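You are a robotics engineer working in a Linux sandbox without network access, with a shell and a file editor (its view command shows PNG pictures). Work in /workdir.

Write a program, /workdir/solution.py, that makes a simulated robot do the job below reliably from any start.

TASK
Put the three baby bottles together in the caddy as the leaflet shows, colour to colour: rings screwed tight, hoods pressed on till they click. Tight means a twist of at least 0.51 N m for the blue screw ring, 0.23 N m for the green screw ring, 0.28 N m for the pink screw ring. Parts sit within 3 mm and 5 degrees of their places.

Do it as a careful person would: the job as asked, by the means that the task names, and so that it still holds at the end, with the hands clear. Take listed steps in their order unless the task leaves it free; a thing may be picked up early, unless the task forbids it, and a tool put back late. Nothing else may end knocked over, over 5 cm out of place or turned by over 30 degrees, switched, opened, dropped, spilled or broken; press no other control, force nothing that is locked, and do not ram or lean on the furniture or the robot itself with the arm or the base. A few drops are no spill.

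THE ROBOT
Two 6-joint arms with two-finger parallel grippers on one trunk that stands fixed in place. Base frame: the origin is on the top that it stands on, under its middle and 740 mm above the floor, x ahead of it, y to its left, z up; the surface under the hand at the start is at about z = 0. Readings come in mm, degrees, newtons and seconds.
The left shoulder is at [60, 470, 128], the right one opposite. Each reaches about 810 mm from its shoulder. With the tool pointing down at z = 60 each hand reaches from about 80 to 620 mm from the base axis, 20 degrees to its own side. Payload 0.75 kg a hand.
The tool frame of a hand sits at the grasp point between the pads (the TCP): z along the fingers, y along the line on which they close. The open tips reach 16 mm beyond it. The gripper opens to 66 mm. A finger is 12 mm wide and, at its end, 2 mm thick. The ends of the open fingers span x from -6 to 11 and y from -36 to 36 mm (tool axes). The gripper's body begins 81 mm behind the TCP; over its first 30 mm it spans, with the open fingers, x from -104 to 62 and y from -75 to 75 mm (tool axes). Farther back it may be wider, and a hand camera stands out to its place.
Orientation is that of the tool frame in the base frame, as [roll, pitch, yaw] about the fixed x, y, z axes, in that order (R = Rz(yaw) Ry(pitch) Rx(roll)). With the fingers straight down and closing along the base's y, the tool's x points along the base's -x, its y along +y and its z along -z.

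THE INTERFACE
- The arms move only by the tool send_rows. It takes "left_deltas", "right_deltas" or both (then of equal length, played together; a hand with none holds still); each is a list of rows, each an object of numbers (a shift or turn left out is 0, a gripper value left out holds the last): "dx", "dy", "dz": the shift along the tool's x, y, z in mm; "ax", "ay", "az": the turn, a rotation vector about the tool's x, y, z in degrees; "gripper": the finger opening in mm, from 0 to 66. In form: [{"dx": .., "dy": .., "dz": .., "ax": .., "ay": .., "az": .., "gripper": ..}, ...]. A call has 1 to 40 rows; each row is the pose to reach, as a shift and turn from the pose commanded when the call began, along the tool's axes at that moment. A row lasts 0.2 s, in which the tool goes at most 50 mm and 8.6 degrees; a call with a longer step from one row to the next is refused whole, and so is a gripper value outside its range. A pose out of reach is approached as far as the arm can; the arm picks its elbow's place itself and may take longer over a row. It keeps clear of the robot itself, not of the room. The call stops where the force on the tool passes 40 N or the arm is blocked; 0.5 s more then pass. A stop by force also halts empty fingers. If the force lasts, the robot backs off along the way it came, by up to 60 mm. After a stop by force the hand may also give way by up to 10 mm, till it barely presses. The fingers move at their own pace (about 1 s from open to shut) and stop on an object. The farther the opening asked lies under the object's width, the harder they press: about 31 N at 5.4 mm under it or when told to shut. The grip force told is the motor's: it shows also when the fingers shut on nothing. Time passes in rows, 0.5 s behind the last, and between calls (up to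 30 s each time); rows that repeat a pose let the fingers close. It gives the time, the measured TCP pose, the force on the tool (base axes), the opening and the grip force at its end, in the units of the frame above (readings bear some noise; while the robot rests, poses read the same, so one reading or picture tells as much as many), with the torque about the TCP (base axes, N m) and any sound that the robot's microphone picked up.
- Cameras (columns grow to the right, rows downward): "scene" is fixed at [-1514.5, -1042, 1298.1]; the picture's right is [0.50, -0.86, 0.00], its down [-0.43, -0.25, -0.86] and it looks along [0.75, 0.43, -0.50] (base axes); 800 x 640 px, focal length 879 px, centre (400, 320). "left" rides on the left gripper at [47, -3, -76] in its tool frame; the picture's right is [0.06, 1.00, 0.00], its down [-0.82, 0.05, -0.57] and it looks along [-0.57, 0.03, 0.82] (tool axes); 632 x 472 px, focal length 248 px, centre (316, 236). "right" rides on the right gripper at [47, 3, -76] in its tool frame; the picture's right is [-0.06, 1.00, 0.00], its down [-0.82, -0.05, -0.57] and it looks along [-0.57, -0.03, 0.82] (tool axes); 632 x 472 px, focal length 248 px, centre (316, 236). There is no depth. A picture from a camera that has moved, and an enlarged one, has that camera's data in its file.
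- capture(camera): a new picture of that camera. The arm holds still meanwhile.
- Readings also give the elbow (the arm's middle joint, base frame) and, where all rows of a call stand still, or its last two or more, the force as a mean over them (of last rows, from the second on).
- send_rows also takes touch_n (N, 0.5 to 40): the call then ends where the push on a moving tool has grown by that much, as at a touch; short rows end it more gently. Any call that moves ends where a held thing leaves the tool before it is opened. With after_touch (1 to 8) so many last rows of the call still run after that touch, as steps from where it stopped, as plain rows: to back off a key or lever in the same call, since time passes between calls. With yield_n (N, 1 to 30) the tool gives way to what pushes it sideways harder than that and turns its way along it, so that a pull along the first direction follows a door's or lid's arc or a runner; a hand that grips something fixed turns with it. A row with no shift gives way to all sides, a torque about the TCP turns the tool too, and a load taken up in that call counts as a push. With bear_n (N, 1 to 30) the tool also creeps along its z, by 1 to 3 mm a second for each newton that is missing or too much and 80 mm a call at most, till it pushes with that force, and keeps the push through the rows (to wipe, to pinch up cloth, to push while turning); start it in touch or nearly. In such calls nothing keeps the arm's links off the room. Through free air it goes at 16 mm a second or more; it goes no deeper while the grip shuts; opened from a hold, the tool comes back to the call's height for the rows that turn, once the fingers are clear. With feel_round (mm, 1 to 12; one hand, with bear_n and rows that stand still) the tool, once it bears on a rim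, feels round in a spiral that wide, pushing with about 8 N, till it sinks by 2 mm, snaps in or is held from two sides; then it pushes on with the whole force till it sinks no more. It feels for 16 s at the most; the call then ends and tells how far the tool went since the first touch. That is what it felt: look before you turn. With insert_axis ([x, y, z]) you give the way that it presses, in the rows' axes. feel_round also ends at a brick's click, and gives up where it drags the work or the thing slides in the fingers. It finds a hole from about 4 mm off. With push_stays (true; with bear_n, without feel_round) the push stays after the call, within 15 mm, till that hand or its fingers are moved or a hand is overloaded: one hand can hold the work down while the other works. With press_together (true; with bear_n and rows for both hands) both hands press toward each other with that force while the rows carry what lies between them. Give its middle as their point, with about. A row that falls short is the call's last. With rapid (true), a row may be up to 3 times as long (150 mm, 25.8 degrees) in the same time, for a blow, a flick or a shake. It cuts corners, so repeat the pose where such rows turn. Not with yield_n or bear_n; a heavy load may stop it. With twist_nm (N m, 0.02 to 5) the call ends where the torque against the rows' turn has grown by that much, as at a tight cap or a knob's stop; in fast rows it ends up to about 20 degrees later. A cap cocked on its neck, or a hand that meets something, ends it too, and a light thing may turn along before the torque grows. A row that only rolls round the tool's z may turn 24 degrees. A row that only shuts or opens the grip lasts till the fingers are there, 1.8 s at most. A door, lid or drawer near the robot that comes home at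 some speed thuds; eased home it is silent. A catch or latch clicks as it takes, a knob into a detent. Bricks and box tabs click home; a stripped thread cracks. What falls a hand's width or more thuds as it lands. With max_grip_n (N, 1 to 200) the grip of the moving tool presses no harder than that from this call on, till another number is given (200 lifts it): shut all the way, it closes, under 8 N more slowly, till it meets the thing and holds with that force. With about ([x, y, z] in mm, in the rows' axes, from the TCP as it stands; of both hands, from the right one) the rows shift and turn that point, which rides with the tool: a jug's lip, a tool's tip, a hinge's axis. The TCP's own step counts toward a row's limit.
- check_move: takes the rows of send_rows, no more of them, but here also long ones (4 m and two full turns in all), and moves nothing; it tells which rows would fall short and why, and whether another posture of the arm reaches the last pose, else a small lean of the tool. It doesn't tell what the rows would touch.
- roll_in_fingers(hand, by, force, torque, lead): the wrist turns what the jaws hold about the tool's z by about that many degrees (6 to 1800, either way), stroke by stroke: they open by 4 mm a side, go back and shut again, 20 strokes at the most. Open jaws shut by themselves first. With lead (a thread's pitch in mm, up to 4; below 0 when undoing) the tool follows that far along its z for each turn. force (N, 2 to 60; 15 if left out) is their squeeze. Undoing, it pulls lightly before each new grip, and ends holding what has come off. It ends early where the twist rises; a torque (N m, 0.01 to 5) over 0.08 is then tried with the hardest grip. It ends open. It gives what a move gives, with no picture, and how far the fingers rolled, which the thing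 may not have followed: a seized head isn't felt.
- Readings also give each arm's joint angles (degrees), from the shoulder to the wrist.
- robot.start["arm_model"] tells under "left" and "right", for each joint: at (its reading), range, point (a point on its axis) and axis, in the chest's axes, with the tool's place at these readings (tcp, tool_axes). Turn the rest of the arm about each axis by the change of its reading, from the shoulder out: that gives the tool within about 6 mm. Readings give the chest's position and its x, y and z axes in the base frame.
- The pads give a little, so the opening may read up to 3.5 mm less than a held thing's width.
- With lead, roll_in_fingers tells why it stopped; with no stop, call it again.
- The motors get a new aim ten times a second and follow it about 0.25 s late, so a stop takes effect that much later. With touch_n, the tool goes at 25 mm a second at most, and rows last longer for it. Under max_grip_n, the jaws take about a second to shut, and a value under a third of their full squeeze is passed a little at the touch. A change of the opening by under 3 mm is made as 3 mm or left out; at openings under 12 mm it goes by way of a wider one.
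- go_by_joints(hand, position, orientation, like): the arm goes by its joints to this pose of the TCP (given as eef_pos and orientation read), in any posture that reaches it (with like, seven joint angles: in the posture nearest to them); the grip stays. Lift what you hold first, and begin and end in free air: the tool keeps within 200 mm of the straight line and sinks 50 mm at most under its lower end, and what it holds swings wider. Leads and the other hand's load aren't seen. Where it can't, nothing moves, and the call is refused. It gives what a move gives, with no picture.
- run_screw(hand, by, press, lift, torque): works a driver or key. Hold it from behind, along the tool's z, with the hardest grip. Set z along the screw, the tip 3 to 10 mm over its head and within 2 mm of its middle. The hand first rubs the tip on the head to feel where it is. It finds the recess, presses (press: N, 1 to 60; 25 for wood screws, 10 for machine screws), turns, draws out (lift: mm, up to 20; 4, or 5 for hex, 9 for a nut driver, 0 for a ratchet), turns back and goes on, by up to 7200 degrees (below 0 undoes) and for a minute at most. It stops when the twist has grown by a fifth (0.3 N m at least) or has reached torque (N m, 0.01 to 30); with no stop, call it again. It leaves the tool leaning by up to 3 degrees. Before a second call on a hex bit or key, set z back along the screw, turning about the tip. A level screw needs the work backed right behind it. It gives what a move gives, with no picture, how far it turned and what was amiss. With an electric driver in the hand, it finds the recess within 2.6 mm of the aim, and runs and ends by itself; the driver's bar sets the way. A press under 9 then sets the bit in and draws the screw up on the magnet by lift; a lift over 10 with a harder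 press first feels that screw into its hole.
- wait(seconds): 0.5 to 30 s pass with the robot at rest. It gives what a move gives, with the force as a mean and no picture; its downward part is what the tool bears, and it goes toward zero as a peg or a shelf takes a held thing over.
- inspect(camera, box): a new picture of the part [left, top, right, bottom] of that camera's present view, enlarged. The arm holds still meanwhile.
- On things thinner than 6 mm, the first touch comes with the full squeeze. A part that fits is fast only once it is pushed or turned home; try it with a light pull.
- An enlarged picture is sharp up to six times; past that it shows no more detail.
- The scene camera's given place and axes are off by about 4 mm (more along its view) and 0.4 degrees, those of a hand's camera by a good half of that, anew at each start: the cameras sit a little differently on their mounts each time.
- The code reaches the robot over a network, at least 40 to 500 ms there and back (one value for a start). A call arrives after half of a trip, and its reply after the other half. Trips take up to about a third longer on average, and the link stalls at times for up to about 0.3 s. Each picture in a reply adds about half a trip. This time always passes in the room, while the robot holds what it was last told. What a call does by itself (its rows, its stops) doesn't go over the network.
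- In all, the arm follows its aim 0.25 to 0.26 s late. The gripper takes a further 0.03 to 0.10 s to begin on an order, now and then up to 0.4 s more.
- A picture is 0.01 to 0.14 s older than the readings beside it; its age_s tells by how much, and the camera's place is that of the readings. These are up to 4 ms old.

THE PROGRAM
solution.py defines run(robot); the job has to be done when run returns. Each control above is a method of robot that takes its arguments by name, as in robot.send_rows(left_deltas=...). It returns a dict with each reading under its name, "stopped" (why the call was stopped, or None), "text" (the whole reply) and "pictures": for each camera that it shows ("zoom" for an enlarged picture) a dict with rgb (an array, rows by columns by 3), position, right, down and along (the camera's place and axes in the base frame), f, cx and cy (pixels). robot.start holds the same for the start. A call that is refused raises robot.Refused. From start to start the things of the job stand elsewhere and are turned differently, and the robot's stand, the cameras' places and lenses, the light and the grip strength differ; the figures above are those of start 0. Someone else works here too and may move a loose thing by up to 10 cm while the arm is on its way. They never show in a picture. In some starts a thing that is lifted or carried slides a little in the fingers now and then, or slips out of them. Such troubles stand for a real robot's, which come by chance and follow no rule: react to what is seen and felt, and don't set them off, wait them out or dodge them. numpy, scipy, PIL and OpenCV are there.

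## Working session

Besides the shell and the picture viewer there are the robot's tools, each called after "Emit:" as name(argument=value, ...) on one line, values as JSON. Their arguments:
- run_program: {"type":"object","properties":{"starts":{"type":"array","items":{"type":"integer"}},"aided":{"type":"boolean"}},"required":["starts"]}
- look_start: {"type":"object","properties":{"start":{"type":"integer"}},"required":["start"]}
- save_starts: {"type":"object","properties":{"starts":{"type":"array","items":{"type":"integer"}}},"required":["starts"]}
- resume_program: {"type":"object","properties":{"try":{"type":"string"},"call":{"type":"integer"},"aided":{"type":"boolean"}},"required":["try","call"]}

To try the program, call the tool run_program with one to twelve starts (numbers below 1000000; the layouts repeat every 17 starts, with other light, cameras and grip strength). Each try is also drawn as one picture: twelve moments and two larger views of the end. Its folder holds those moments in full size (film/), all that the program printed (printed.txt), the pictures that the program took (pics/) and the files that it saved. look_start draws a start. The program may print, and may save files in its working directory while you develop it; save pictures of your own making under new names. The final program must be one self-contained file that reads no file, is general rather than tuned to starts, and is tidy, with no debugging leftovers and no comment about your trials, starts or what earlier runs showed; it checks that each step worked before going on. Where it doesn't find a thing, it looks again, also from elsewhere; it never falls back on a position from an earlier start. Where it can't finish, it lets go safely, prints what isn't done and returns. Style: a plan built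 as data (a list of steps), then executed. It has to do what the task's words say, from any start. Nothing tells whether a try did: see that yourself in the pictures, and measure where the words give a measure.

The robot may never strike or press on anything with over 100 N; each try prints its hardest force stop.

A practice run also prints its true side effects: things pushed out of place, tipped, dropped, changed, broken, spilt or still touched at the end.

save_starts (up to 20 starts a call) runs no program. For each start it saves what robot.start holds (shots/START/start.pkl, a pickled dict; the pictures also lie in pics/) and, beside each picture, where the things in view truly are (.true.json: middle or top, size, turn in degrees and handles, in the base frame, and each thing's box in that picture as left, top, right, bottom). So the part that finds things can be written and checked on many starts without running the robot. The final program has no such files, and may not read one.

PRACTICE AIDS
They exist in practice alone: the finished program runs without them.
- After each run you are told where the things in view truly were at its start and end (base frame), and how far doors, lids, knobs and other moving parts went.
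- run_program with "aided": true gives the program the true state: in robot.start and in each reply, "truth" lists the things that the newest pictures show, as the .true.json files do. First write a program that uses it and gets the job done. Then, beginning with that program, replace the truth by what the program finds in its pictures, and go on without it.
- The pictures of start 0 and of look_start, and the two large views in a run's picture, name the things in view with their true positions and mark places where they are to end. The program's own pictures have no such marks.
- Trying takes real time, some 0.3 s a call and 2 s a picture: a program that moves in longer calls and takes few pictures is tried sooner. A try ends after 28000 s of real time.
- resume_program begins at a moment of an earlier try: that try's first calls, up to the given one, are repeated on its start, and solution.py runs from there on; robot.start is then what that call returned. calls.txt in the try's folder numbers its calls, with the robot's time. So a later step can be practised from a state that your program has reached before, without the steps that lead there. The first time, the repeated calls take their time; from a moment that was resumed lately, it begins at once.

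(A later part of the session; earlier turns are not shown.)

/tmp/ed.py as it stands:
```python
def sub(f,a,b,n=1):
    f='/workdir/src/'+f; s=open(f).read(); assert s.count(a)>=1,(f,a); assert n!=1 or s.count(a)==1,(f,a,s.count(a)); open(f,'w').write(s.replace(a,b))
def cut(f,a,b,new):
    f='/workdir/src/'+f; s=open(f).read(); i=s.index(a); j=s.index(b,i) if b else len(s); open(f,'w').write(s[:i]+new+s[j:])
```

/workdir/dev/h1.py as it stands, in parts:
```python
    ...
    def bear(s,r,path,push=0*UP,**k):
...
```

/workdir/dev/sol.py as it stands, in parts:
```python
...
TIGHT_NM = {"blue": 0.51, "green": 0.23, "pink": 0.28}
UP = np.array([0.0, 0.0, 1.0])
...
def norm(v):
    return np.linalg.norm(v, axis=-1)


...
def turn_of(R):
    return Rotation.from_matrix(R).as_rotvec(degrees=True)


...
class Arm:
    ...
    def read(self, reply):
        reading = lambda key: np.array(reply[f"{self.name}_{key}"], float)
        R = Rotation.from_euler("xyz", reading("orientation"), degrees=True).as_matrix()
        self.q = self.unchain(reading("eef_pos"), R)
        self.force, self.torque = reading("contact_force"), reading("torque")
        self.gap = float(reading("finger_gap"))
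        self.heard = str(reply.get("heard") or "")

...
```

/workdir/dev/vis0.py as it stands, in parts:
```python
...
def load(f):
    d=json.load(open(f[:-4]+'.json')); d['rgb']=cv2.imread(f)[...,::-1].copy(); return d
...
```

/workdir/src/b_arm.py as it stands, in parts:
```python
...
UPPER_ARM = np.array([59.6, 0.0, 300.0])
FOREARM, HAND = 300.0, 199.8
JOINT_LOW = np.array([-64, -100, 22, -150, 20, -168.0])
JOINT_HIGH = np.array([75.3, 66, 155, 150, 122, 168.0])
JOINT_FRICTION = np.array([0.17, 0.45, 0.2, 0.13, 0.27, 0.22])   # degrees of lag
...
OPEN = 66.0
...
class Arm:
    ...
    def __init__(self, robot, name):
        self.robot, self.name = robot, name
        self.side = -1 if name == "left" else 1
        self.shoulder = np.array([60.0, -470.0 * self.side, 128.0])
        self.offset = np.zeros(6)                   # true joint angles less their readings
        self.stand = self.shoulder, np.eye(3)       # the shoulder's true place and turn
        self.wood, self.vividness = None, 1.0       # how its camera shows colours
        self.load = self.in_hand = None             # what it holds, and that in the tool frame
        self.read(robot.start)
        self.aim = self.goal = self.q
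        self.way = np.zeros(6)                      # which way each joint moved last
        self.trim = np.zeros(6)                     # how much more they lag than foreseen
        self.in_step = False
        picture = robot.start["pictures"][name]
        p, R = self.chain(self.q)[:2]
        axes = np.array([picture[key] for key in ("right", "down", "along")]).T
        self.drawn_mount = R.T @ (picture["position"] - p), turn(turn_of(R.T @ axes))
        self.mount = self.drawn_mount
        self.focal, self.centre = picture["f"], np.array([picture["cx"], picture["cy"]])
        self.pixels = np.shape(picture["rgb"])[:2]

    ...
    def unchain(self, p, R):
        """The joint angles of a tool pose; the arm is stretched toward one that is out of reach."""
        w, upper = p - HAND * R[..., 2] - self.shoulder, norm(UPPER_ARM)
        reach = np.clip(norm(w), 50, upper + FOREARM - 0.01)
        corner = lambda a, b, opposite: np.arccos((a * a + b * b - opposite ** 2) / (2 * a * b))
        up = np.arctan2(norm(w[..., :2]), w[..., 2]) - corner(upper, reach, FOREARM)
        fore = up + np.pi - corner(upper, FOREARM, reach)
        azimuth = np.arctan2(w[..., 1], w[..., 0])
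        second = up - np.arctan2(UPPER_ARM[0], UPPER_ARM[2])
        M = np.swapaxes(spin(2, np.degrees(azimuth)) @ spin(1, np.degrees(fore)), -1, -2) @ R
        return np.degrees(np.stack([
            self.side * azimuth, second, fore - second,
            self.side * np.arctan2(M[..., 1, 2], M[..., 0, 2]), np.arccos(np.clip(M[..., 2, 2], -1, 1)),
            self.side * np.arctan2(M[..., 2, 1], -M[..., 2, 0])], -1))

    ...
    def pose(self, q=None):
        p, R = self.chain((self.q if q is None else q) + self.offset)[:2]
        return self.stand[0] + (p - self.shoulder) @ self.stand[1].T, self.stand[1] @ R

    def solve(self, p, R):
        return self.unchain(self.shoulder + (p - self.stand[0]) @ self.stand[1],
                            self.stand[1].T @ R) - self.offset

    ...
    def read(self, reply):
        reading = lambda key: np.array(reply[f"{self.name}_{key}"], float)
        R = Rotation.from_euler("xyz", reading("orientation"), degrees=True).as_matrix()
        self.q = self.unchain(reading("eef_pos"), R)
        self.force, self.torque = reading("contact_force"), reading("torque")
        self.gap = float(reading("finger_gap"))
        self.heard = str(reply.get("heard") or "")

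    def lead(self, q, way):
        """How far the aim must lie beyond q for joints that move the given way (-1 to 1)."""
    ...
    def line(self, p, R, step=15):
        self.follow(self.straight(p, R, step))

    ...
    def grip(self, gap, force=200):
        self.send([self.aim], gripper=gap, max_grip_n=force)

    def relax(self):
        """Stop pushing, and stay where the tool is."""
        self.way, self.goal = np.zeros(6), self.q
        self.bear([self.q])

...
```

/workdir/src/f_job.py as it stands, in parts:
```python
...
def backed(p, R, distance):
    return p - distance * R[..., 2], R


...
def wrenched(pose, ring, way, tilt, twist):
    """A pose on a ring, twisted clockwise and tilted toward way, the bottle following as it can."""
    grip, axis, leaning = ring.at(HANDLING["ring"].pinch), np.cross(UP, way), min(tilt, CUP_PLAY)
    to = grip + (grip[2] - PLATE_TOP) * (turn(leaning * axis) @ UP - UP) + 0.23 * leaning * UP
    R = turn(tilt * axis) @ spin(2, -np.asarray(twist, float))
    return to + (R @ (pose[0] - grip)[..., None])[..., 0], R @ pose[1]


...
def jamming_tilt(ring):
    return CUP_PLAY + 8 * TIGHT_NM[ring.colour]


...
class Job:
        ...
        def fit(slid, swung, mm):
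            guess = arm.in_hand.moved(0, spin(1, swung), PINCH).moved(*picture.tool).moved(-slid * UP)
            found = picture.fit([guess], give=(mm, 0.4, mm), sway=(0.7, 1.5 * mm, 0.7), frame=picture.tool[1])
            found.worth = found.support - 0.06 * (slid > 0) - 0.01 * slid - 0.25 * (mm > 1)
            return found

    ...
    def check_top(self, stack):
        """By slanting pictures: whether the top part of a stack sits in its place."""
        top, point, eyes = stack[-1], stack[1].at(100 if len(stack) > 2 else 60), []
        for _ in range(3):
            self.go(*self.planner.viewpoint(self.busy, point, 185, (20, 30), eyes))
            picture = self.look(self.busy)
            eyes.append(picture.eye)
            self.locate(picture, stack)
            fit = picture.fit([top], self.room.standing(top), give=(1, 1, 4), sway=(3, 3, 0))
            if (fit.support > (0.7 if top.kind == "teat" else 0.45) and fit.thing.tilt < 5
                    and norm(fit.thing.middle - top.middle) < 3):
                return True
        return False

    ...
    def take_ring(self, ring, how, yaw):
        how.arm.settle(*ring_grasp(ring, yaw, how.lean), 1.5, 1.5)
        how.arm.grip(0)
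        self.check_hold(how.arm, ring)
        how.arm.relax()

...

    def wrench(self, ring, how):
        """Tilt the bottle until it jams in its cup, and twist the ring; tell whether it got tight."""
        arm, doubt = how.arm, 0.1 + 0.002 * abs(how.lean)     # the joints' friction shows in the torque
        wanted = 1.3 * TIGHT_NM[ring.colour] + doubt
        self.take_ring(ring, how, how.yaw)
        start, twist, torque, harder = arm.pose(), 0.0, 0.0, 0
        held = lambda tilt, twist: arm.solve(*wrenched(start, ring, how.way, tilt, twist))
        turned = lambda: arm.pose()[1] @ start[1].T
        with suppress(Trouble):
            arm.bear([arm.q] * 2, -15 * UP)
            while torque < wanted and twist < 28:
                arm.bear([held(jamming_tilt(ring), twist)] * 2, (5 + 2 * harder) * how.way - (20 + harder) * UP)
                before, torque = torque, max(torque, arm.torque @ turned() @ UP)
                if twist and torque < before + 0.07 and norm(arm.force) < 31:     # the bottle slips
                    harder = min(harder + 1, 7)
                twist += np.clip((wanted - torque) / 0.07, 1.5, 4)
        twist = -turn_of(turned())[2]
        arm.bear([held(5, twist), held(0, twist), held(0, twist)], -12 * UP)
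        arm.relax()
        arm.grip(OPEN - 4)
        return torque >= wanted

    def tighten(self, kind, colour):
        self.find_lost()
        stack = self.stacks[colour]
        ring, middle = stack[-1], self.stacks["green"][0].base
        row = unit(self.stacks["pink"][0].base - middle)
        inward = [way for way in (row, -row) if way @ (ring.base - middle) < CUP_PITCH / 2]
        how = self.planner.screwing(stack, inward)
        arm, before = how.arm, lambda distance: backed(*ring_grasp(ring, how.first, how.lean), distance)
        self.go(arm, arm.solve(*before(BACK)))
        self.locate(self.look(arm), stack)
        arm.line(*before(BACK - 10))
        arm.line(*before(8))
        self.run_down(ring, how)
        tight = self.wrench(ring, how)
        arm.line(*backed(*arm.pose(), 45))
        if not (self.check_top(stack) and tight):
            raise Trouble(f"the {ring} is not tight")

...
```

```bash
cd /workdir && cat > /tmp/l2.py <<'EOF'
import pickle,sys,numpy as np
sys.path.insert(0,'dev'); from sol import *
L=pickle.load(open(f'/workdir/runs/{sys.argv[1]}/log.pkl','rb')); lo,hi=int(sys.argv[2]),int(sys.argv[3]); h=sys.argv[4]
R0=None
for e in L:
    if lo<=e['n']<=hi:
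        r=e['reply']; T={t['name']:t for t in r.get('truth',[])}
        R=Rotation.from_euler('xyz',r[h+'_orientation'],degrees=True).as_matrix(); p=np.array(r[h+'_eef_pos'])
        if R0 is None: R0,p0=R,p
        f=lambda n:(T[n]['centre'],T[n]['tilt']) if n in T else None
        print(e['n'],(p-p0).round(1),turn_of(R@R0.T).round(1),r[h+'_finger_gap'],r[h+'_contact_force'],f('blue baby bottle'),f('blue screw ring'),f('green baby bottle'),f('bottle caddy'))
EOF
python3 /tmp/l2.py 050_start142 401 412 left; python3 /tmp/l2.py 050_start142 361 371 left;  python3 /tmp/l2.py 050_start148 306 324 right; python3 /tmp/l2.py 047_start131 280 292 right
```

```text
401 [0. 0. 0.] [0. 0. 0.] 47.6 [2.1, -6.7, 1.5] ([113.0, 47.0, 64.0], 0) ([114.0, 47.0, 113.0], 0) ([196.0, 28.0, 63.0], 0) ([195.0, 28.0, 17.0], 0)
402 [ 0.8  0.9 -0.6] [-0.1  0.  -0. ] 47.6 [4.7, -12.9, 11.2] ([114.0, 48.0, 63.0], 0) ([114.0, 48.0, 113.0], 0) ([196.0, 28.0, 63.0], 0) ([195.0, 28.0, 17.0], 0)
403 [16.3 -6.3 -1.1] [ 3.1 15.5 -0.3] 47.6 [-13.9, 14.1, 13.7] ([120.0, 45.0, 66.0], 9) ([127.0, 43.0, 115.0], 9) ([196.0, 28.0, 63.0], 0) ([195.0, 28.0, 17.0], 0)
404 [16.7 -6.2 -1.2] [ 2.8 16.3 -2.9] 47.6 [-12.6, 12.6, 13.2] ([120.0, 45.0, 66.0], 9) ([127.0, 43.0, 115.0], 9) ([196.0, 28.0, 63.0], 0) ([195.0, 28.0, 17.0], 0)
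405 [16.7 -7.2 -1.2] [ 2.2 16.3 -6.7] 47.6 [-13.5, 12.9, 14.6] ([120.0, 45.0, 66.0], 9) ([127.0, 43.0, 115.0], 9) ([196.0, 28.0, 63.0], 0) ([195.0, 28.0, 17.0], 0)
406 [17.  -7.1 -1.1] [  1.5  16.4 -10.3] 47.6 [-14.8, 14.1, 15.4] ([120.0, 45.0, 66.0], 9) ([127.0, 43.0, 115.0], 9) ([196.0, 28.0, 63.0], 0) ([195.0, 28.0, 17.0], 0)
407 [17.9 -7.6 -1.4] [  0.8  16.1 -14. ] 47.6 [-17.0, 15.0, 15.6] ([120.0, 45.0, 66.0], 10) ([128.0, 42.0, 115.0], 10) ([196.0, 27.0, 63.0], 1) ([196.0, 28.0, 17.0], 0)
408 [17.9 -8.3 -1.5] [  0.5  16.3 -17.8] 47.6 [-17.2, 16.3, 15.9] ([121.0, 45.0, 66.0], 10) ([129.0, 42.0, 115.0], 10) ([197.0, 25.0, 64.0], 3) ([196.0, 28.0, 17.0], 0)
409 [18.1 -8.3 -1.4] [ -0.2  15.9 -21.3] 47.3 [-20.2, 20.2, 17.8] ([122.0, 45.0, 66.0], 10) ([130.0, 43.0, 115.0], 10) ([197.0, 24.0, 64.0], 5) ([196.0, 27.0, 17.0], 0)
410 [18.5 -8.8 -1.4] [ -0.4  15.7 -22.8] 47.3 [-19.7, 20.0, 16.2] ([122.0, 45.0, 66.0], 10) ([131.0, 43.0, 115.0], 10) ([198.0, 23.0, 65.0], 5) ([197.0, 27.0, 17.0], 0)
411 [18.7 -8.3 -1.4] [ -0.9  15.5 -24.3] 47.3 [-20.4, 19.0, 17.0] ([123.0, 45.0, 66.0], 10) ([132.0, 43.0, 115.0], 10) ([198.0, 22.0, 65.0], 6) ([197.0, 27.0, 17.0], 0)
412 [ 0.5 -0.1 -5.5] [ -0.2  -0.7 -24.1] 46.9 [6.1, -14.5, 3.6] ([116.0, 48.0, 64.0], 2) ([116.0, 50.0, 114.0], 2) ([198.0, 27.0, 63.0], 0) ([197.0, 27.0, 17.0], 0)
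361 [0. 0. 0.] [0. 0. 0.] 46.2 [1.8, -4.1, 0.9] ([112.0, 46.0, 64.0], 1) ([112.0, 46.0, 114.0], 1) ([196.0, 28.0, 63.0], 0) ([195.0, 28.0, 17.0], 0)
362 [ 0.1  1.5 -1. ] [ 0.2  0.3 -0.2] 46.2 [2.6, -7.7, 6.4] ([112.0, 48.0, 63.0], 1) ([112.0, 48.0, 113.0], 1) ([196.0, 28.0, 63.0], 0) ([195.0, 28.0, 17.0], 0)
363 [18.3 -5.8  0.3] [ 2.7 14.5 -0.9] 46.2 [-11.7, 11.2, 13.2] ([120.0, 45.0, 66.0], 10) ([128.0, 43.0, 115.0], 10) ([196.0, 28.0, 63.0], 0) ([195.0, 28.0, 17.0], 0)
364 [19.3 -6.2 -0.1] [ 1.7 15.1 -4.1] 46.2 [-12.4, 11.0, 13.4] ([120.0, 45.0, 66.0], 10) ([129.0, 42.0, 115.0], 10) ([196.0, 28.0, 63.0], 0) ([195.0, 28.0, 17.0], 0)
365 [19.8 -6.7 -0.3] [ 1.4 15.5 -7.5] 46.2 [-12.2, 11.7, 13.6] ([120.0, 45.0, 66.0], 10) ([129.0, 43.0, 115.0], 10) ([196.0, 28.0, 63.0], 0) ([195.0, 28.0, 17.0], 0)
366 [20.2 -7.3 -0.5] [  0.9  16.  -10.9] 46.2 [-11.6, 13.3, 14.8] ([120.0, 45.0, 66.0], 10) ([129.0, 43.0, 115.0], 10) ([196.0, 28.0, 63.0], 0) ([195.0, 28.0, 17.0], 0)
367 [20.8 -7.6 -0.8] [  0.4  16.1 -14.6] 46.2 [-13.3, 13.2, 15.2] ([120.0, 45.0, 66.0], 10) ([129.0, 43.0, 115.0], 10) ([196.0, 28.0, 63.0], 0) ([195.0, 28.0, 17.0], 0)
368 [21.2 -7.7 -0.5] [ -0.1  16.2 -17.9] 46.2 [-13.9, 14.6, 14.4] ([121.0, 45.0, 66.0], 10) ([129.0, 43.0, 115.0], 10) ([196.0, 28.0, 63.0], 0) ([195.0, 28.0, 17.0], 0)
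369 [21.5 -8.2 -0.3] [ -0.6  16.4 -21.1] 46.6 [-15.6, 15.8, 17.4] ([121.0, 45.0, 66.0], 11) ([130.0, 44.0, 115.0], 11) ([196.0, 28.0, 63.0], 1) ([195.0, 28.0, 17.0], 0)
370 [21.6 -8.6 -0.4] [ -1.   16.3 -23.8] 46.6 [-17.0, 18.0, 18.8] ([121.0, 45.0, 66.0], 11) ([130.0, 44.0, 115.0], 11) ([196.0, 27.0, 63.0], 1) ([195.0, 28.0, 17.0], 0)
371 [ 2.  -1.3 -3.1] [ -0.4  -0.2 -23.2] 46.6 [6.3, -13.0, 3.0] ([113.0, 49.0, 64.0], 2) ([112.0, 50.0, 113.0], 2) ([196.0, 28.0, 63.0], 0) ([195.0, 28.0, 17.0], 0)
306 [0. 0. 0.] [0. 0. 0.] 41.9 [-3.6, -5.3, -5.1] ([350.0, -45.0, 63.0], 1) ([351.0, -45.0, 113.0], 1) ([265.0, -35.0, 63.0], 0) ([266.0, -35.0, 17.0], 0)
307 [-0.3  0.3 -0.4] [-0.2 -0.2  0.1] 41.9 [3.1, 5.5, 10.2] ([350.0, -46.0, 63.0], 1) ([350.0, -46.0, 113.0], 1) ([265.0, -35.0, 63.0], 0) ([266.0, -35.0, 17.0], 0)
308 [-24.5  -0.8  -1.6] [ -2.4 -14.6  -0.7] 42.2 [12.6, 12.8, 17.4] ([341.0, -46.0, 66.0], 12) ([330.0, -46.0, 115.0], 12) ([265.0, -35.0, 63.0], 0) ([266.0, -35.0, 17.0], 0)
309 [-24.9  -1.3  -1.4] [ -2.4 -14.7  -3. ] 42.2 [0.3, -9.8, 9.6] ([340.0, -46.0, 66.0], 12) ([330.0, -47.0, 115.0], 12) ([265.0, -35.0, 63.0], 0) ([266.0, -35.0, 17.0], 0)
310 [-24.8  -1.5  -1.2] [ -2.2 -14.5  -6.2] 42.2 [-2.0, -12.2, 11.0] ([340.0, -46.0, 67.0], 12) ([330.0, -47.0, 115.0], 12) ([265.0, -35.0, 63.0], 0) ([266.0, -35.0, 17.0], 0)
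311 [-24.9  -1.5  -1. ] [ -2.1 -14.5  -7.6] 42.1 [1.7, -5.3, 15.0] ([340.0, -46.0, 67.0], 12) ([329.0, -47.0, 116.0], 12) ([265.0, -35.0, 63.0], 0) ([266.0, -35.0, 17.0], 0)
312 [-25.   -1.4  -0.9] [ -1.9 -14.5  -9. ] 42.1 [2.2, -6.2, 16.6] ([340.0, -46.0, 67.0], 13) ([329.0, -47.0, 116.0], 13) ([265.0, -35.0, 63.0], 0) ([266.0, -35.0, 17.0], 0)
313 [-25.1  -1.4  -0.7] [ -1.8 -14.5 -10.5] 42.1 [-0.1, -11.8, 11.5] ([340.0, -46.0, 67.0], 13) ([329.0, -47.0, 116.0], 13) ([265.0, -35.0, 63.0], 0) ([265.0, -35.0, 17.0], 0)
314 [-25.4  -1.   -0.5] [ -1.8 -14.5 -11.9] 42.1 [4.5, -5.1, 18.2] ([340.0, -46.0, 67.0], 13) ([329.0, -47.0, 116.0], 13) ([265.0, -35.0, 63.0], 0) ([265.0, -35.0, 17.0], 0)
315 [-25.7  -0.9  -0.4] [ -1.7 -14.6 -13.3] 42.1 [5.3, -6.0, 18.4] ([340.0, -46.0, 67.0], 13) ([329.0, -46.0, 116.0], 13) ([265.0, -35.0, 63.0], 0) ([265.0, -35.0, 17.0], 0)
316 [-25.8  -0.6  -0.3] [ -1.7 -14.6 -14.7] 42.1 [3.3, -13.5, 14.4] ([340.0, -46.0, 68.0], 13) ([329.0, -46.0, 116.0], 13) ([265.0, -35.0, 63.0], 0) ([265.0, -35.0, 17.0], 0)
317 [-26.4  -0.3  -0.3] [ -1.6 -14.8 -16.5] 42.1 [11.5, -0.4, 22.2] ([339.0, -46.0, 68.0], 13) ([328.0, -46.0, 116.0], 13) ([265.0, -35.0, 63.0], 0) ([265.0, -35.0, 17.0], 0)
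318 [-26.8  -0.1  -0.3] [ -1.5 -15.  -18.1] 42.0 [7.7, -7.2, 19.6] ([339.0, -46.0, 68.0], 13) ([328.0, -46.0, 116.0], 13) ([265.0, -35.0, 63.0], 0) ([265.0, -35.0, 17.0], 0)
319 [-27.1  -0.2  -0.4] [ -1.3 -14.9 -19.8] 42.0 [11.3, 2.5, 25.3] ([339.0, -46.0, 68.0], 14) ([327.0, -46.0, 116.0], 14) ([265.0, -35.0, 63.0], 0) ([265.0, -35.0, 17.0], 0)
320 [-27.2  -0.1  -0.5] [ -1.2 -15.  -21.4] 42.0 [12.5, 6.1, 28.4] ([339.0, -46.0, 68.0], 14) ([327.0, -46.0, 116.0], 14) ([265.0, -35.0, 63.0], 0) ([265.0, -35.0, 17.0], 0)
321 [-27.3  -0.1  -0.5] [ -1.  -14.9 -22.7] 42.0 [3.8, -11.0, 16.4] ([339.0, -46.0, 68.0], 14) ([327.0, -46.0, 116.0], 14) ([265.0, -35.0, 63.0], 0) ([265.0, -35.0, 17.0], 0)
322 [-27.4  -0.1  -0.6] [ -0.9 -14.9 -24.2] 42.0 [13.2, 5.6, 27.5] ([339.0, -46.0, 68.0], 14) ([327.0, -46.0, 116.0], 14) ([265.0, -35.0, 63.0], 0) ([265.0, -35.0, 17.0], 0)
323 [-27.5  -0.1  -0.8] [ -0.8 -14.8 -25.8] 42.0 [8.4, -2.7, 22.5] ([339.0, -46.0, 68.0], 14) ([327.0, -46.0, 116.0], 14) ([265.0, -35.0, 63.0], 0) ([265.0, -35.0, 17.0], 0)
324 [-0.7 -0.9 -2.2] [ -1.3   0.9 -24.7] 41.9 [-10.2, -12.7, 7.5] ([349.0, -46.0, 63.0], 1) ([350.0, -47.0, 113.0], 1) ([265.0, -35.0, 63.0], 0) ([265.0, -35.0, 17.0], 0)
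280 [0. 0. 0.] [0. 0. 0.] 42.0 [-2.9, -3.4, -0.6] ([347.0, -43.0, 64.0], 1) ([346.0, -43.0, 114.0], 1) ([265.0, -30.0, 63.0], 0) ([265.0, -31.0, 17.0], 0)
281 [ 0.5 -0.7 -0.9] [-0.   0.2 -0.1] 42.0 [6.3, 11.0, 7.0] ([347.0, -43.0, 63.0], 1) ([346.0, -43.0, 113.0], 1) ([265.0, -30.0, 63.0], 0) ([265.0, -31.0, 17.0], 0)
282 [-21.1  -1.3  -1.4] [ -2.8 -14.3  -0.9] 42.2 [11.3, 9.0, 15.2] ([339.0, -43.0, 66.0], 13) ([328.0, -44.0, 115.0], 13) ([265.0, -30.0, 63.0], 0) ([265.0, -31.0, 17.0], 0)
283 [-21.7  -1.1  -1.4] [ -2.8 -14.5  -2.6] 42.2 [6.3, 1.4, 15.7] ([339.0, -43.0, 67.0], 13) ([328.0, -43.0, 115.0], 13) ([265.0, -30.0, 63.0], 0) ([265.0, -31.0, 17.0], 0)
284 [-22.   -1.   -1.2] [ -2.6 -14.5  -5.1] 42.2 [0.4, -10.1, 12.4] ([339.0, -43.0, 67.0], 13) ([327.0, -43.0, 115.0], 14) ([265.0, -30.0, 63.0], 0) ([265.0, -31.0, 17.0], 0)
285 [-22.   -0.8  -1. ] [ -2.5 -14.4  -7.4] 42.2 [-2.0, -13.7, 9.9] ([339.0, -43.0, 67.0], 14) ([327.0, -43.0, 116.0], 14) ([265.0, -30.0, 63.0], 0) ([265.0, -31.0, 17.0], 0)
286 [-22.   -0.7  -0.9] [ -2.4 -14.4  -9.6] 42.0 [-5.0, -17.5, 11.7] ([339.0, -43.0, 67.0], 14) ([327.0, -43.0, 116.0], 14) ([265.0, -30.0, 63.0], 0) ([265.0, -31.0, 17.0], 0)
287 [-22.1  -0.3  -0.7] [ -2.2 -14.4 -12. ] 42.0 [2.0, -6.9, 19.0] ([339.0, -43.0, 67.0], 14) ([327.0, -43.0, 116.0], 14) ([265.0, -30.0, 63.0], 0) ([265.0, -31.0, 17.0], 0)
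288 [-22.1  -0.2  -0.5] [ -1.9 -14.4 -14.3] 42.0 [0.5, -7.1, 19.0] ([339.0, -43.0, 67.0], 14) ([327.0, -43.0, 116.0], 14) ([265.0, -30.0, 63.0], 0) ([265.0, -31.0, 17.0], 0)
289 [-22.   -0.2  -0.3] [ -1.7 -14.3 -16.8] 42.0 [-3.4, -15.0, 15.1] ([339.0, -42.0, 68.0], 14) ([327.0, -42.0, 116.0], 14) ([265.0, -30.0, 63.0], 0) ([265.0, -31.0, 17.0], 0)
290 [-22.2   0.   -0.2] [ -1.4 -14.3 -19.8] 42.0 [-3.3, -15.0, 15.4] ([339.0, -42.0, 68.0], 14) ([327.0, -42.0, 116.0], 14) ([265.0, -30.0, 63.0], 0) ([265.0, -31.0, 17.0], 0)
291 [-22.1   0.2   0.1] [ -1.2 -14.3 -22.7] 42.0 [-3.2, -17.9, 14.5] ([339.0, -42.0, 68.0], 14) ([326.0, -42.0, 116.0], 14) ([265.0, -30.0, 63.0], 0) ([265.0, -31.0, 17.0], 0)
292 [ 5.5 -2.6 -0.8] [ -1.1   0.4 -22.2] 41.8 [-7.6, -11.8, 4.1] ([349.0, -43.0, 63.0], 2) ([350.0, -45.0, 113.0], 2) ([265.0, -30.0, 63.0], 0) ([265.0, -30.0, 17.0], 0)
```

```bash
cd /workdir && cat > dev/t30.py <<'EOF'
import pickle,sys,glob,re,numpy as np
for d in sorted(sum((glob.glob(f'/workdir/runs/{p}*') for p in sys.argv[1:]),[])):
    L=pickle.load(open(d+'/log.pkl','rb')); last=None; out=[]
    steps=[(int(m.group(2)),m.group(1)) for m in re.finditer(r"== (\d+ \w+) .*n=(\d+)",open(d+'/printed.txt').read())]
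    for e in L:
        c=[t for t in e['reply'].get('truth',[]) if 'caddy' in t['name']]
        if c:
            c=np.array(c[0]['centre'][:2])
            if last is not None and np.hypot(*(c-last))>1.5: out.append(f"{e['n']}({[s for n,s in steps if n<e['n']][-1]}){(c-last).astype(int)}")
            last=c
    print(d[-8:],*out)
EOF
python3 dev/t30.py 050; for r in 136 137; do grep -B28 -m1 "TROUBLE" runs/050_start$r/printed.txt | cut -c1-190; done
```

```text
start136 132(3 put)[-1 -2] 406(10 tighten)[-2  2] 419(10 tighten)[1 2]
start137 544(12 tighten)[-3 -7]
start138 429(10 tighten)[-3 -1]
start140 367(10 tighten)[0 3] 447(12 tighten)[ 1 -2] 455(12 tighten)[ 1 -2]
start142
start148 137(3 put)[ 0 -3] 439(10 tighten)[ 0 -2]
  [125] fit cup locate sup 0.83 seen 0.92 d [-1.  -0.3  0.2] -> [166.5 -18.1  22.2] tilt 0.0 | [179.0, 64.0, 17.0] yaw -94.0 tilt 0
  [130] down 3 at [165.9 -17.3  31.3] F [0.1 2.5 5.4] | [173.0, -17.0, 83.0] yaw 94.0 tilt 0
  [131] down 3 at [165.  -15.5  30.7] F [ 1.5  0.2 20.2] | [172.0, -16.0, 83.0] yaw 94.0 tilt 1
  [133] down 3 at [164.8 -19.2  13.3] F [0.8 0.6 5.6] | [172.0, -19.0, 66.0] yaw 94.0 tilt 2
  [134] down 2 at [164.9 -18.3  11. ] F [ 2.1 -0.1 16.5] | [172.0, -18.0, 63.0] yaw 94.0 tilt 2
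  [136] placed pink bottle at [166.5 -18.1  62.8] | [172.0, -20.0, 63.0] yaw 93.0 tilt 0
  [139] fit bottle locate sup 0.78 seen 1.00 d [ 0.2 -1.3  0.3] -> [166.8 -19.2  63.1] tilt 0.3 | [172.0, -20.0, 63.0] yaw 93.0 tilt 0
  [139] fit bottle check_top sup 0.66 seen 0.72 d [0.7 0.4 0.7] -> [167.3 -19.   63.6] tilt 0.5 | [172.0, -20.0, 63.0] yaw 93.0 tilt 0
== 4 put ['teat', 'blue'] n=139 real 321
  [146] fit teat locate sup 0.86 seen 1.00 d [-0.8 -0.3 -0.1] -> [105.4 310.   19.4] tilt 0.0 | [111.0, 308.0, 20.0] yaw -172.0 tilt 0
  [149] fit teat locate sup 0.76 seen 1.00 d [-0.2 -0.  -0.2] -> [105.1 310.   19.3] tilt 0.0 | [111.0, 308.0, 20.0] yaw -172.0 tilt 0
  [154] picked teat left lean 20 gap 18.4 | [112.0, 304.0, 56.0] yaw -171.0 tilt 0
  [157] fit teat see_load sup 0.75 seen 0.69 d [-0.5 -0.2  0.5] -> [189.  172.5 183.2] tilt 0.4 | [196.0, 171.0, 185.0] yaw -151.0 tilt 0
  [157] fit teat see_load sup 0.67 seen 0.68 d [-1.3  0.4  1.5] -> [188.2 173.2 181.7] tilt 0.5 | [196.0, 171.0, 185.0] yaw -151.0 tilt 0
  [157] fit teat see_load sup 0.81 seen 0.68 d [-2.1  1.   2.4] -> [187.4 173.7 180.1] tilt 1.1 | [196.0, 171.0, 185.0] yaw -151.0 tilt 0
  [157] fit teat see_load sup 0.39 seen 0.78 d [ 0.2 -0.2  0.5] -> [189.7 172.5 175.7] tilt 0.8 | [196.0, 171.0, 185.0] yaw -151.0 tilt 0
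  [157] fit teat see_load sup 0.41 seen 0.80 d [-0.6 -0.7  0.4] -> [189.  172.1 173.1] tilt 0.3 | [196.0, 171.0, 185.0] yaw -151.0 tilt 0
  [157] load [189.  172.5 183.2] tilt 0.4 gap 18.4
  [157] fit bottle locate sup 0.75 seen 0.82 d [ 0.3 -0.6  0. ] -> [180.7 148.5  62.9] tilt 0.3 | [185.0, 148.0, 63.0] yaw 9.0 tilt 0
  [165] down 3 at [181.8 148.2 114.2] F [ 1.1 -0.2  6.9] | [188.0, 146.0, 135.0] yaw -152.0 tilt 3
  [166] down 2 at [180.9 147.5 112. ] F [1.2 1.7 6.4] | [186.0, 145.0, 133.0] yaw -153.0 tilt 12
  [169] placed teat at [180.6 148.2 132.5] | [184.0, 147.0, 135.0] yaw -176.0 tilt 35
  [172] fit teat locate sup 0.61 seen 1.00 d [-0.4 -0.3  0.2] -> [180.1 147.9 132.7] tilt 0.0 | [184.0, 147.0, 135.0] yaw -176.0 tilt 35
  [172] fit teat check_top sup 0.45 seen 1.00 d [-0.9 -2.   5.9] -> [179.2 145.9 138.4] tilt 2.4 | [184.0, 147.0, 135.0] yaw -176.0 tilt 35
  [175] fit teat locate sup 0.64 seen 1.00 d [ 0.7 -0.3  0.1] -> [181.1 147.6 132.6] tilt 0.1 | [184.0, 147.0, 135.0] yaw -176.0 tilt 35
  [175] fit teat check_top sup 0.37 seen 1.00 d [ 0.7 -0.5  7.5] -> [181.6 147.2 140. ] tilt 2.8 | [184.0, 147.0, 135.0] yaw -176.0 tilt 35
  [178] fit teat locate sup 0.68 seen 1.00 d [-0.1  0.8  0.1] -> [180.5 148.4 132.6] tilt 0.1 | [184.0, 147.0, 135.0] yaw -176.0 tilt 35
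  [178] fit teat check_top sup 0.42 seen 1.00 d [ 0.3 -0.1 10.5] -> [181.1 148.4 143. ] tilt 4.9 | [184.0, 147.0, 135.0] yaw -176.0 tilt 35
TROUBLE 178 the teat does not sit in its place
  [148] fit bottle locate sup 0.86 seen 0.91 d [-0.8 -0.2  0.1] -> [ 405.2 -205.1   62.9] tilt 0.3 | [400.0, -204.0, 63.0] yaw -111.0 tilt 0
  [154] down 3 at [ 404.8 -204.8  113.8] F [1.9 1.1 4.7] | [400.0, -206.0, 135.0] yaw 159.0 tilt 1
  [155] down 1 at [ 405.1 -204.   111.1] F [ 5.7  4.4 13.1] | [401.0, -205.0, 132.0] yaw 159.0 tilt 0
  [158] placed teat at [ 404.9 -205.2  132.5] | [399.0, -205.0, 133.0] yaw 158.0 tilt 0
  [161] fit teat locate sup 0.69 seen 1.00 d [ 0.1 -0.3 -0. ] -> [ 404.6 -205.7  132.5] tilt 0.2 | [399.0, -205.0, 133.0] yaw 158.0 tilt 0
  [161] fit teat check_top sup 0.60 seen 0.92 d [-0.6 -0.6 -0.3] -> [ 404.4 -206.1  132.2] tilt 0.3 | [399.0, -205.0, 133.0] yaw 158.0 tilt 0
  [164] fit teat locate sup 0.75 seen 1.00 d [-0.6  0.5 -0.1] -> [ 404.6 -205.4  132.4] tilt 0.3 | [399.0, -205.0, 133.0] yaw 158.0 tilt 0
  [164] fit teat check_top sup 0.87 seen 0.93 d [ 0.2 -0.8 -0.4] -> [ 404.6 -205.7  132.1] tilt 0.5 | [399.0, -205.0, 133.0] yaw 158.0 tilt 0
== 5 put ['teat', 'green'] n=164 real 321
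  [169] fit teat locate sup 0.88 seen 1.00 d [ 0.3 -4.2  0.3] -> [437.7 113.1  19.8] tilt 0.1 | [432.0, 118.0, 20.0] yaw 159.0 tilt 0
  [172] fit teat locate sup 0.82 seen 1.00 d [-0.1 -0.1  0.6] -> [437.7 113.   20.1] tilt 0.0 | [432.0, 118.0, 20.0] yaw 159.0 tilt 0
  [177] picked teat left lean 40 gap 17.7 | [429.0, 120.0, 52.0] yaw 158.0 tilt 1
  [180] fit teat see_load sup 0.87 seen 0.77 d [ 0.7 -0.4  0.3] -> [ 414.9 -124.   162.9] tilt 0.3 | [408.0, -118.0, 163.0] yaw -173.0 tilt 1
  [180] fit teat see_load sup 0.83 seen 0.77 d [ 1.  -0.9  2.5] -> [ 415.1 -124.5  162.6] tilt 0.4 | [408.0, -118.0, 163.0] yaw -173.0 tilt 1
  [180] fit teat see_load sup 0.57 seen 0.84 d [0.4 0.1 0.4] -> [ 414.6 -123.4  157.9] tilt 0.1 | [408.0, -118.0, 163.0] yaw -173.0 tilt 1
  [180] fit teat see_load sup 0.55 seen 0.84 d [ 0.9 -0.9  1.8] -> [ 415.1 -124.4  156.9] tilt 0.5 | [408.0, -118.0, 163.0] yaw -173.0 tilt 1
  [180] fit teat see_load sup 0.44 seen 0.89 d [ 0.3 -0.2  0.3] -> [ 414.4 -123.7  152.8] tilt 0.5 | [408.0, -118.0, 163.0] yaw -173.0 tilt 1
  [180] load [ 414.9 -124.   162.9] tilt 0.3 gap 17.7
  [180] fit bottle locate sup 0.58 seen 0.53 d [-1.2 -0.4 -0. ] -> [ 415.9 -122.8   62.8] tilt 0.0 | [411.0, -121.0, 63.0] yaw 43.0 tilt 0
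  [184] down 3 at [ 415.8 -122.6  116.1] F [ 14.4 -23.4   3.4] | [408.0, -118.0, 136.0] yaw -172.0 tilt 1
  [185] down 2 at [ 417.8 -122.9  110.2] F [  7.5 -12.2   7.8] | [411.0, -119.0, 130.0] yaw -167.0 tilt 22
  [188] placed teat at [ 415.9 -122.8  132.5] | [413.0, -128.0, 127.0] yaw -171.0 tilt 45
  [191] fit teat locate sup 0.61 seen 1.00 d [ 0.5 -0.5  0.1] -> [ 416.2 -123.5  132.6] tilt 0.2 | [413.0, -128.0, 127.0] yaw -171.0 tilt 45
  [191] fit teat check_top sup 0.58 seen 1.00 d [-0.4 -0.6  1.9] -> [ 416.  -123.8  134.4] tilt 3.7 | [413.0, -128.0, 127.0] yaw -171.0 tilt 45
  [194] fit teat locate sup 0.47 seen 0.63 d [-2.4 -0.4  0. ] -> [ 414.2 -123.7  132.5] tilt 0.0 | [413.0, -128.0, 127.0] yaw -171.0 tilt 45
  [194] fit teat check_top sup 0.53 seen 0.86 d [ 1.7 -0.5 -0.1] -> [ 415.9 -124.2  132.4] tilt 1.4 | [413.0, -128.0, 127.0] yaw -171.0 tilt 45
  [197] fit teat locate sup 0.60 seen 1.00 d [ 2.2  2.  -0.1] -> [ 416.3 -121.7  132.4] tilt 0.0 | [413.0, -128.0, 127.0] yaw -171.0 tilt 45
  [197] fit teat check_top sup 0.36 seen 1.00 d [-0.6 -1.8  4.9] -> [ 415.8 -123.5  137.4] tilt 5.2 | [413.0, -128.0, 127.0] yaw -171.0 tilt 45
TROUBLE 197 the teat does not sit in its place
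```

```bash
cd /workdir && cat > /tmp/e.py <<'EOF'
import sys; sys.path.insert(0,'dev'); from ed import *
sub('b_arm.py','''FOREARM, HAND = 300.0, 199.8
JOINT_LOW = np.array([-64, -100, 22,''','''FOREARM, HAND = 300.0, 199.8
STRETCH = 602.0         # the wrist is sent no farther from the shoulder, or the elbow may fold through
JOINT_LOW = np.array([-64, -100, 27,''')
sub('b_arm.py','50, upper + FOREARM - 0.01)','50, STRETCH)')
sub('b_arm.py','''        self.read(robot.start)
        self.aim = self.goal = self.q
''','''        self.in_step = False                        # whether the robot's commanded pose is known
        self.read(robot.start)
        self.aim = self.goal = self.q
''')
sub('b_arm.py','''lag than foreseen
        self.in_step = False
''','''lag than foreseen
''')
sub('b_arm.py','''        self.heard = str(reply.get("heard") or "")
''','''        self.heard = str(reply.get("heard") or "")
        self.in_step &= abs(reading("joint angles")[3] - self.q[2]) < 12
''')
sub('f_job.py','''            if (fit.support > (0.7 if top.kind == "teat" else 0.45) and fit.thing.tilt < 5
                    and norm(fit.thing.middle - top.middle) < 3):
''','''            off = fit.thing.middle - top.middle
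            if (fit.support > (0.7 if top.kind == "teat" else 0.45) and fit.thing.tilt < 6
                    and norm(off[:2]) < 3 and -5 < off[2] < 3):
''')
cut('f_job.py','    def wrench(self, ring, how):','    def tighten(self','''    def wrench(self, ring, how, harder):
        """Tilt the bottle until it jams in its cup, and twist the ring; tell whether it got tight."""
        arm, doubt = how.arm, 0.1 + 0.002 * abs(how.lean)     # the joints' friction shows in the torque
        wanted = max(1.3 - 0.1 * self.planner.setbacks, 1) * TIGHT_NM[ring.colour] + doubt
        self.take_ring(ring, how, how.yaw)
        start, twist, torque = arm.pose(), 0.0, 0.0
        held = lambda tilt, twist: arm.solve(*wrenched(start, ring, how.way, tilt, twist))
        turned = lambda: arm.pose()[1] @ start[1].T
        with suppress(Trouble):
            arm.bear([arm.q] * 2, -15 * UP)
            while torque < wanted and twist < 19:
                arm.bear([held(jamming_tilt(ring), twist)] * 2, (5 + harder) * how.way - (20 + 2 * harder) * UP)
                before, torque = torque, max(torque, arm.torque @ turned() @ UP)
                if twist and torque < before + 0.07 and norm(arm.force) < 31:     # the bottle slips
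                    harder = min(harder + 1, 5)
                twist += np.clip((wanted - torque) / 0.07, 2, 4)
        twist = -turn_of(turned())[2]
        arm.bear([held(5, twist), held(0, twist), held(0, twist)], -12 * UP)
        arm.relax()
        arm.grip(OPEN - 4)
        return torque >= wanted

''')
sub('f_job.py','''        tight = self.wrench(ring, how)
        arm.line(*backed(*arm.pose(), 45))
        if not (self.check_top(stack) and tight):
''','''        proofs = 1 if abs(how.lean) <= 10 else 2    # a leaning hand feels the twist less surely
        for stroke in range(proofs + 2):
            if proofs:
                proofs -= self.wrench(ring, how, stroke)
        arm.line(*backed(*arm.pose(), 45))
        if not self.check_top(stack) or proofs:
''')
EOF
cat dev/ed.py; python3 /tmp/e.py && grep -n "def wrench\|def tighten" src/f_job.py && python3 build.py dev/spy.py dev/h1.py && (python3 dev/t6.py 0 1 2 3 4 5 6 7 8 > /tmp/a.txt & python3 dev/t6.py 9 10 11 12 13 14 15 16 > /tmp/b.txt; wait; cat /tmp/a.txt /tmp/b.txt)
```

```text
def sub(f,a,b,n=1):
    f='/workdir/src/'+f; s=open(f).read(); assert s.count(a)>=1,(f,a); assert n!=1 or s.count(a)==1,(f,a,s.count(a)); open(f,'w').write(s.replace(a,b))
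def cut(f,a,b,new):
    f='/workdir/src/'+f; s=open(f).read(); i=s.index(a); j=s.index(b,i) if b else len(s); open(f,'w').write(s[:i]+new+s[j:])
53:def wrenched(pose, ring, way, tilt, twist):
573:    def wrench(self, ring, how, harder):
595:    def tighten(self, kind, colour):
0 2 [179.  64.] r30:20/20 r20:20/20 r20:20/20 l-20:20/20 l10:20/20 l20:20/20 l0:18/20 <l0 320 sk4 e7 r460> l-10:18/20 <l0 330 sk4 e7 r413> l-20:18/20 <l10 100 sk4 e7 r489> l40:19/20 pl0 r20:18/19 pl-10 r-40:12/20 pr-10
1 2 [ 410. -120.] r20:20/20 r20:20/20 r20:20/20 r10:20/20 l40:20/20 l30:20/20 r0:18/20 <r0 320 sk2 e7 r526> r50:19/20 <r0 330 sk2 e7 r484> l-30:18/20 <r20 150 sk2 e7 r510> r10:17/20 pr0 r10:18/20 pr0 r20:18/20 pr-20
2 2 [329. -37.] r20:20/20 r20:20/20 r20:20/20 l10:20/20 l10:20/20 l30:20/20 l10:18/20 <l10 270 sk1 e6 r585> l-20:18/20 <r0 320 sk1 e9 r498> r-20:17/20 <r0 320 sk1 e7 r538> l10:18/20 pl0 r10:18/20 pr0 r10:18/20 pr0
3 2 [273.  -8.] r20:20/20 r20:20/20 r30:17/20 l10:20/20 l10:20/20 l-30:18/20 l-10:18/20 <r10 170 sk1 e6 r513> l0:18/20 <l0 330 sk1 e8 r539> l-10:18/20 <r10 140 sk1 e7 r524> r10:18/20 pr-10 r10:18/20 pr0 r10:18/20 pr-10
4 2 [331.  24.] r20:20/20 r20:20/20 r20:20/14 l20:20/20 l10:20/20 l10:20/20 l-20:18/19 <r0 330 sk4 e7 r590> l0:18/20 <l0 320 sk4 e8 r498> l0:18/20 <l0 330 sk4 e7 r545> r10:18/20 pr0 r20:18/20 pl-10 r30:18/6 pl0
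5 2 [326.  41.] r30:20/20 r20:20/20 r20:20/20 l10:20/20 l10:20/20 l20:20/20 - l0:18/20 <l0 320 sk2 e9 r491> l-20:18/20 <r0 320 sk2 e7 r596> l10:18/20 pl0 r20:18/20 pl0 r10:18/20 pr0
6 2 [195.  26.] r40:20/20 r20:20/20 r20:20/20 l30:10/20 l-20:20/20 l10:20/20 l-30:18/20 <l-30 100 sk17 e4 r421> l-10:18/20 <l0 320 sk3 e8 r538> l0:18/20 <l0 330 sk3 e7 r510> l30:18/20 pl-30 r10:18/20 pl-10 r20:18/20 pl0
7 2 [ 318. -127.] r20:20/20 r20:20/20 r20:20/20 r10:20/20 r10:20/20 l50:20/10 l-20:18/20 <r0 320 sk2 e7 r478> r-20:18/20 <r0 320 sk2 e9 r420> [l0 18]r40:19/20 <r0 330 sk2 e7 r461> r10:18/20 pr0 r-20:18/20 pr0 r20:18/20 pr0
8 2 [191. -36.] r30:20/20 r20:20/20 r20:13/20 r30:20/20 l20:20/20 l10:20/20 l-40:19/16 <r-30 120 sk9 e5 r411> l-10:18/20 <r0 320 sk1 e9 r535> l0:18/20 <r0 330 sk1 e7 r502> r30:18/20 pr-20 r10:18/20 pr-10 r10:18/20 pr0
9 2 [327. -43.] r20:20/20 r20:20/20 r20:20/20 l10:20/20 l20:20/20 l30:20/20 l0:18/20 <l10 250 sk3 e6 r589> l-20:18/20 <r0 320 sk3 e8 r487> l40:19/12 <r0 320 sk3 e7 r529> l20:18/20 pl0 r-20:18/20 pr0 r10:18/20 pr0
10 2 [272. -91.] r20:20/20 r20:20/20 r20:20/19 r10:20/20 l20:20/20 l20:20/20 l-30:18/20 <r0 320 sk4 e7 r483> l20:18/20 <r0 320 sk4 e8 r450> l-20:16/17 <r0 320 sk4 e7 r473> r10:18/20 pr0 r10:18/20 pr0 r30:11/19 pr0
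11 2 [323. -52.] r30:20/20 l20:20/20 r20:20/19 l40:20/20 l20:20/20 - l-40:19/20 <r0 320 sk5 e6 r528> l-20:18/20 <r0 320 sk5 e7 r486> l0:18/20 <l10 240 sk5 e6 r590> r30:18/20 pr0 r10:18/20 pr0 r10:18/20 pl0
12 2 [265. -31.] r20:20/20 r20:20/20 r20:20/20 l20:20/20 l10:20/20 - l-20:18/20 <r0 330 sk2 e7 r528> l-10:18/20 <r0 330 sk2 e14 r512> l-10:18/20 <r10 170 sk8 e7 r491> r10:18/20 pr0 r-20:9/20 pr0 r10:18/20 pr-10
13 2 [204.  47.] r40:20/20 r20:20/20 r20:20/20 l20:20/20 l10:20/20 l10:20/20 l-20:18/20 <l-30 130 sk1 e7 r397> l0:18/20 <l0 320 sk1 e9 r531> l0:18/20 <l0 330 sk1 e7 r496> l30:18/20 pl-20 r10:18/20 pl0 l10:18/20 pl0
14 2 [332. -25.] r20:20/20 r20:20/20 r20:20/20 l10:20/20 r10:20/20 l30:20/20 l0:18/20 <l0 330 sk4 e7 r591> l-10:18/20 <r0 320 sk4 e8 r502> l30:18/20 <r0 330 sk4 e7 r545> r20:18/20 pl0 r10:18/20 pr-10 r10:18/20 pr0
15 2 [ 362. -118.] r20:20/20 r20:20/20 r20:20/20 r30:20/20 l40:20/20 l20:20/20 r-10:18/20 <r0 320 sk4 e7 r507> r-10:18/20 <r0 320 sk4 e8 r507> r40:19/20 <r0 320 sk4 e7 r506> r10:18/20 pr0 r10:18/20 pr0 r10:18/20 pr0
16 2 [ 307. -118.] r30:20/20 r20:20/20 r20:20/20 r10:20/20 l30:20/20 l10:20/20 r-10:18/20 <r0 330 sk1 e8 r467> l30:18/20 <r0 330 sk1 e9 r518> r-30:15/20 <r0 320 sk1 e7 r482> r10:18/20 pr0 r10:18/20 pr0 r10:18/20 pr0
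```

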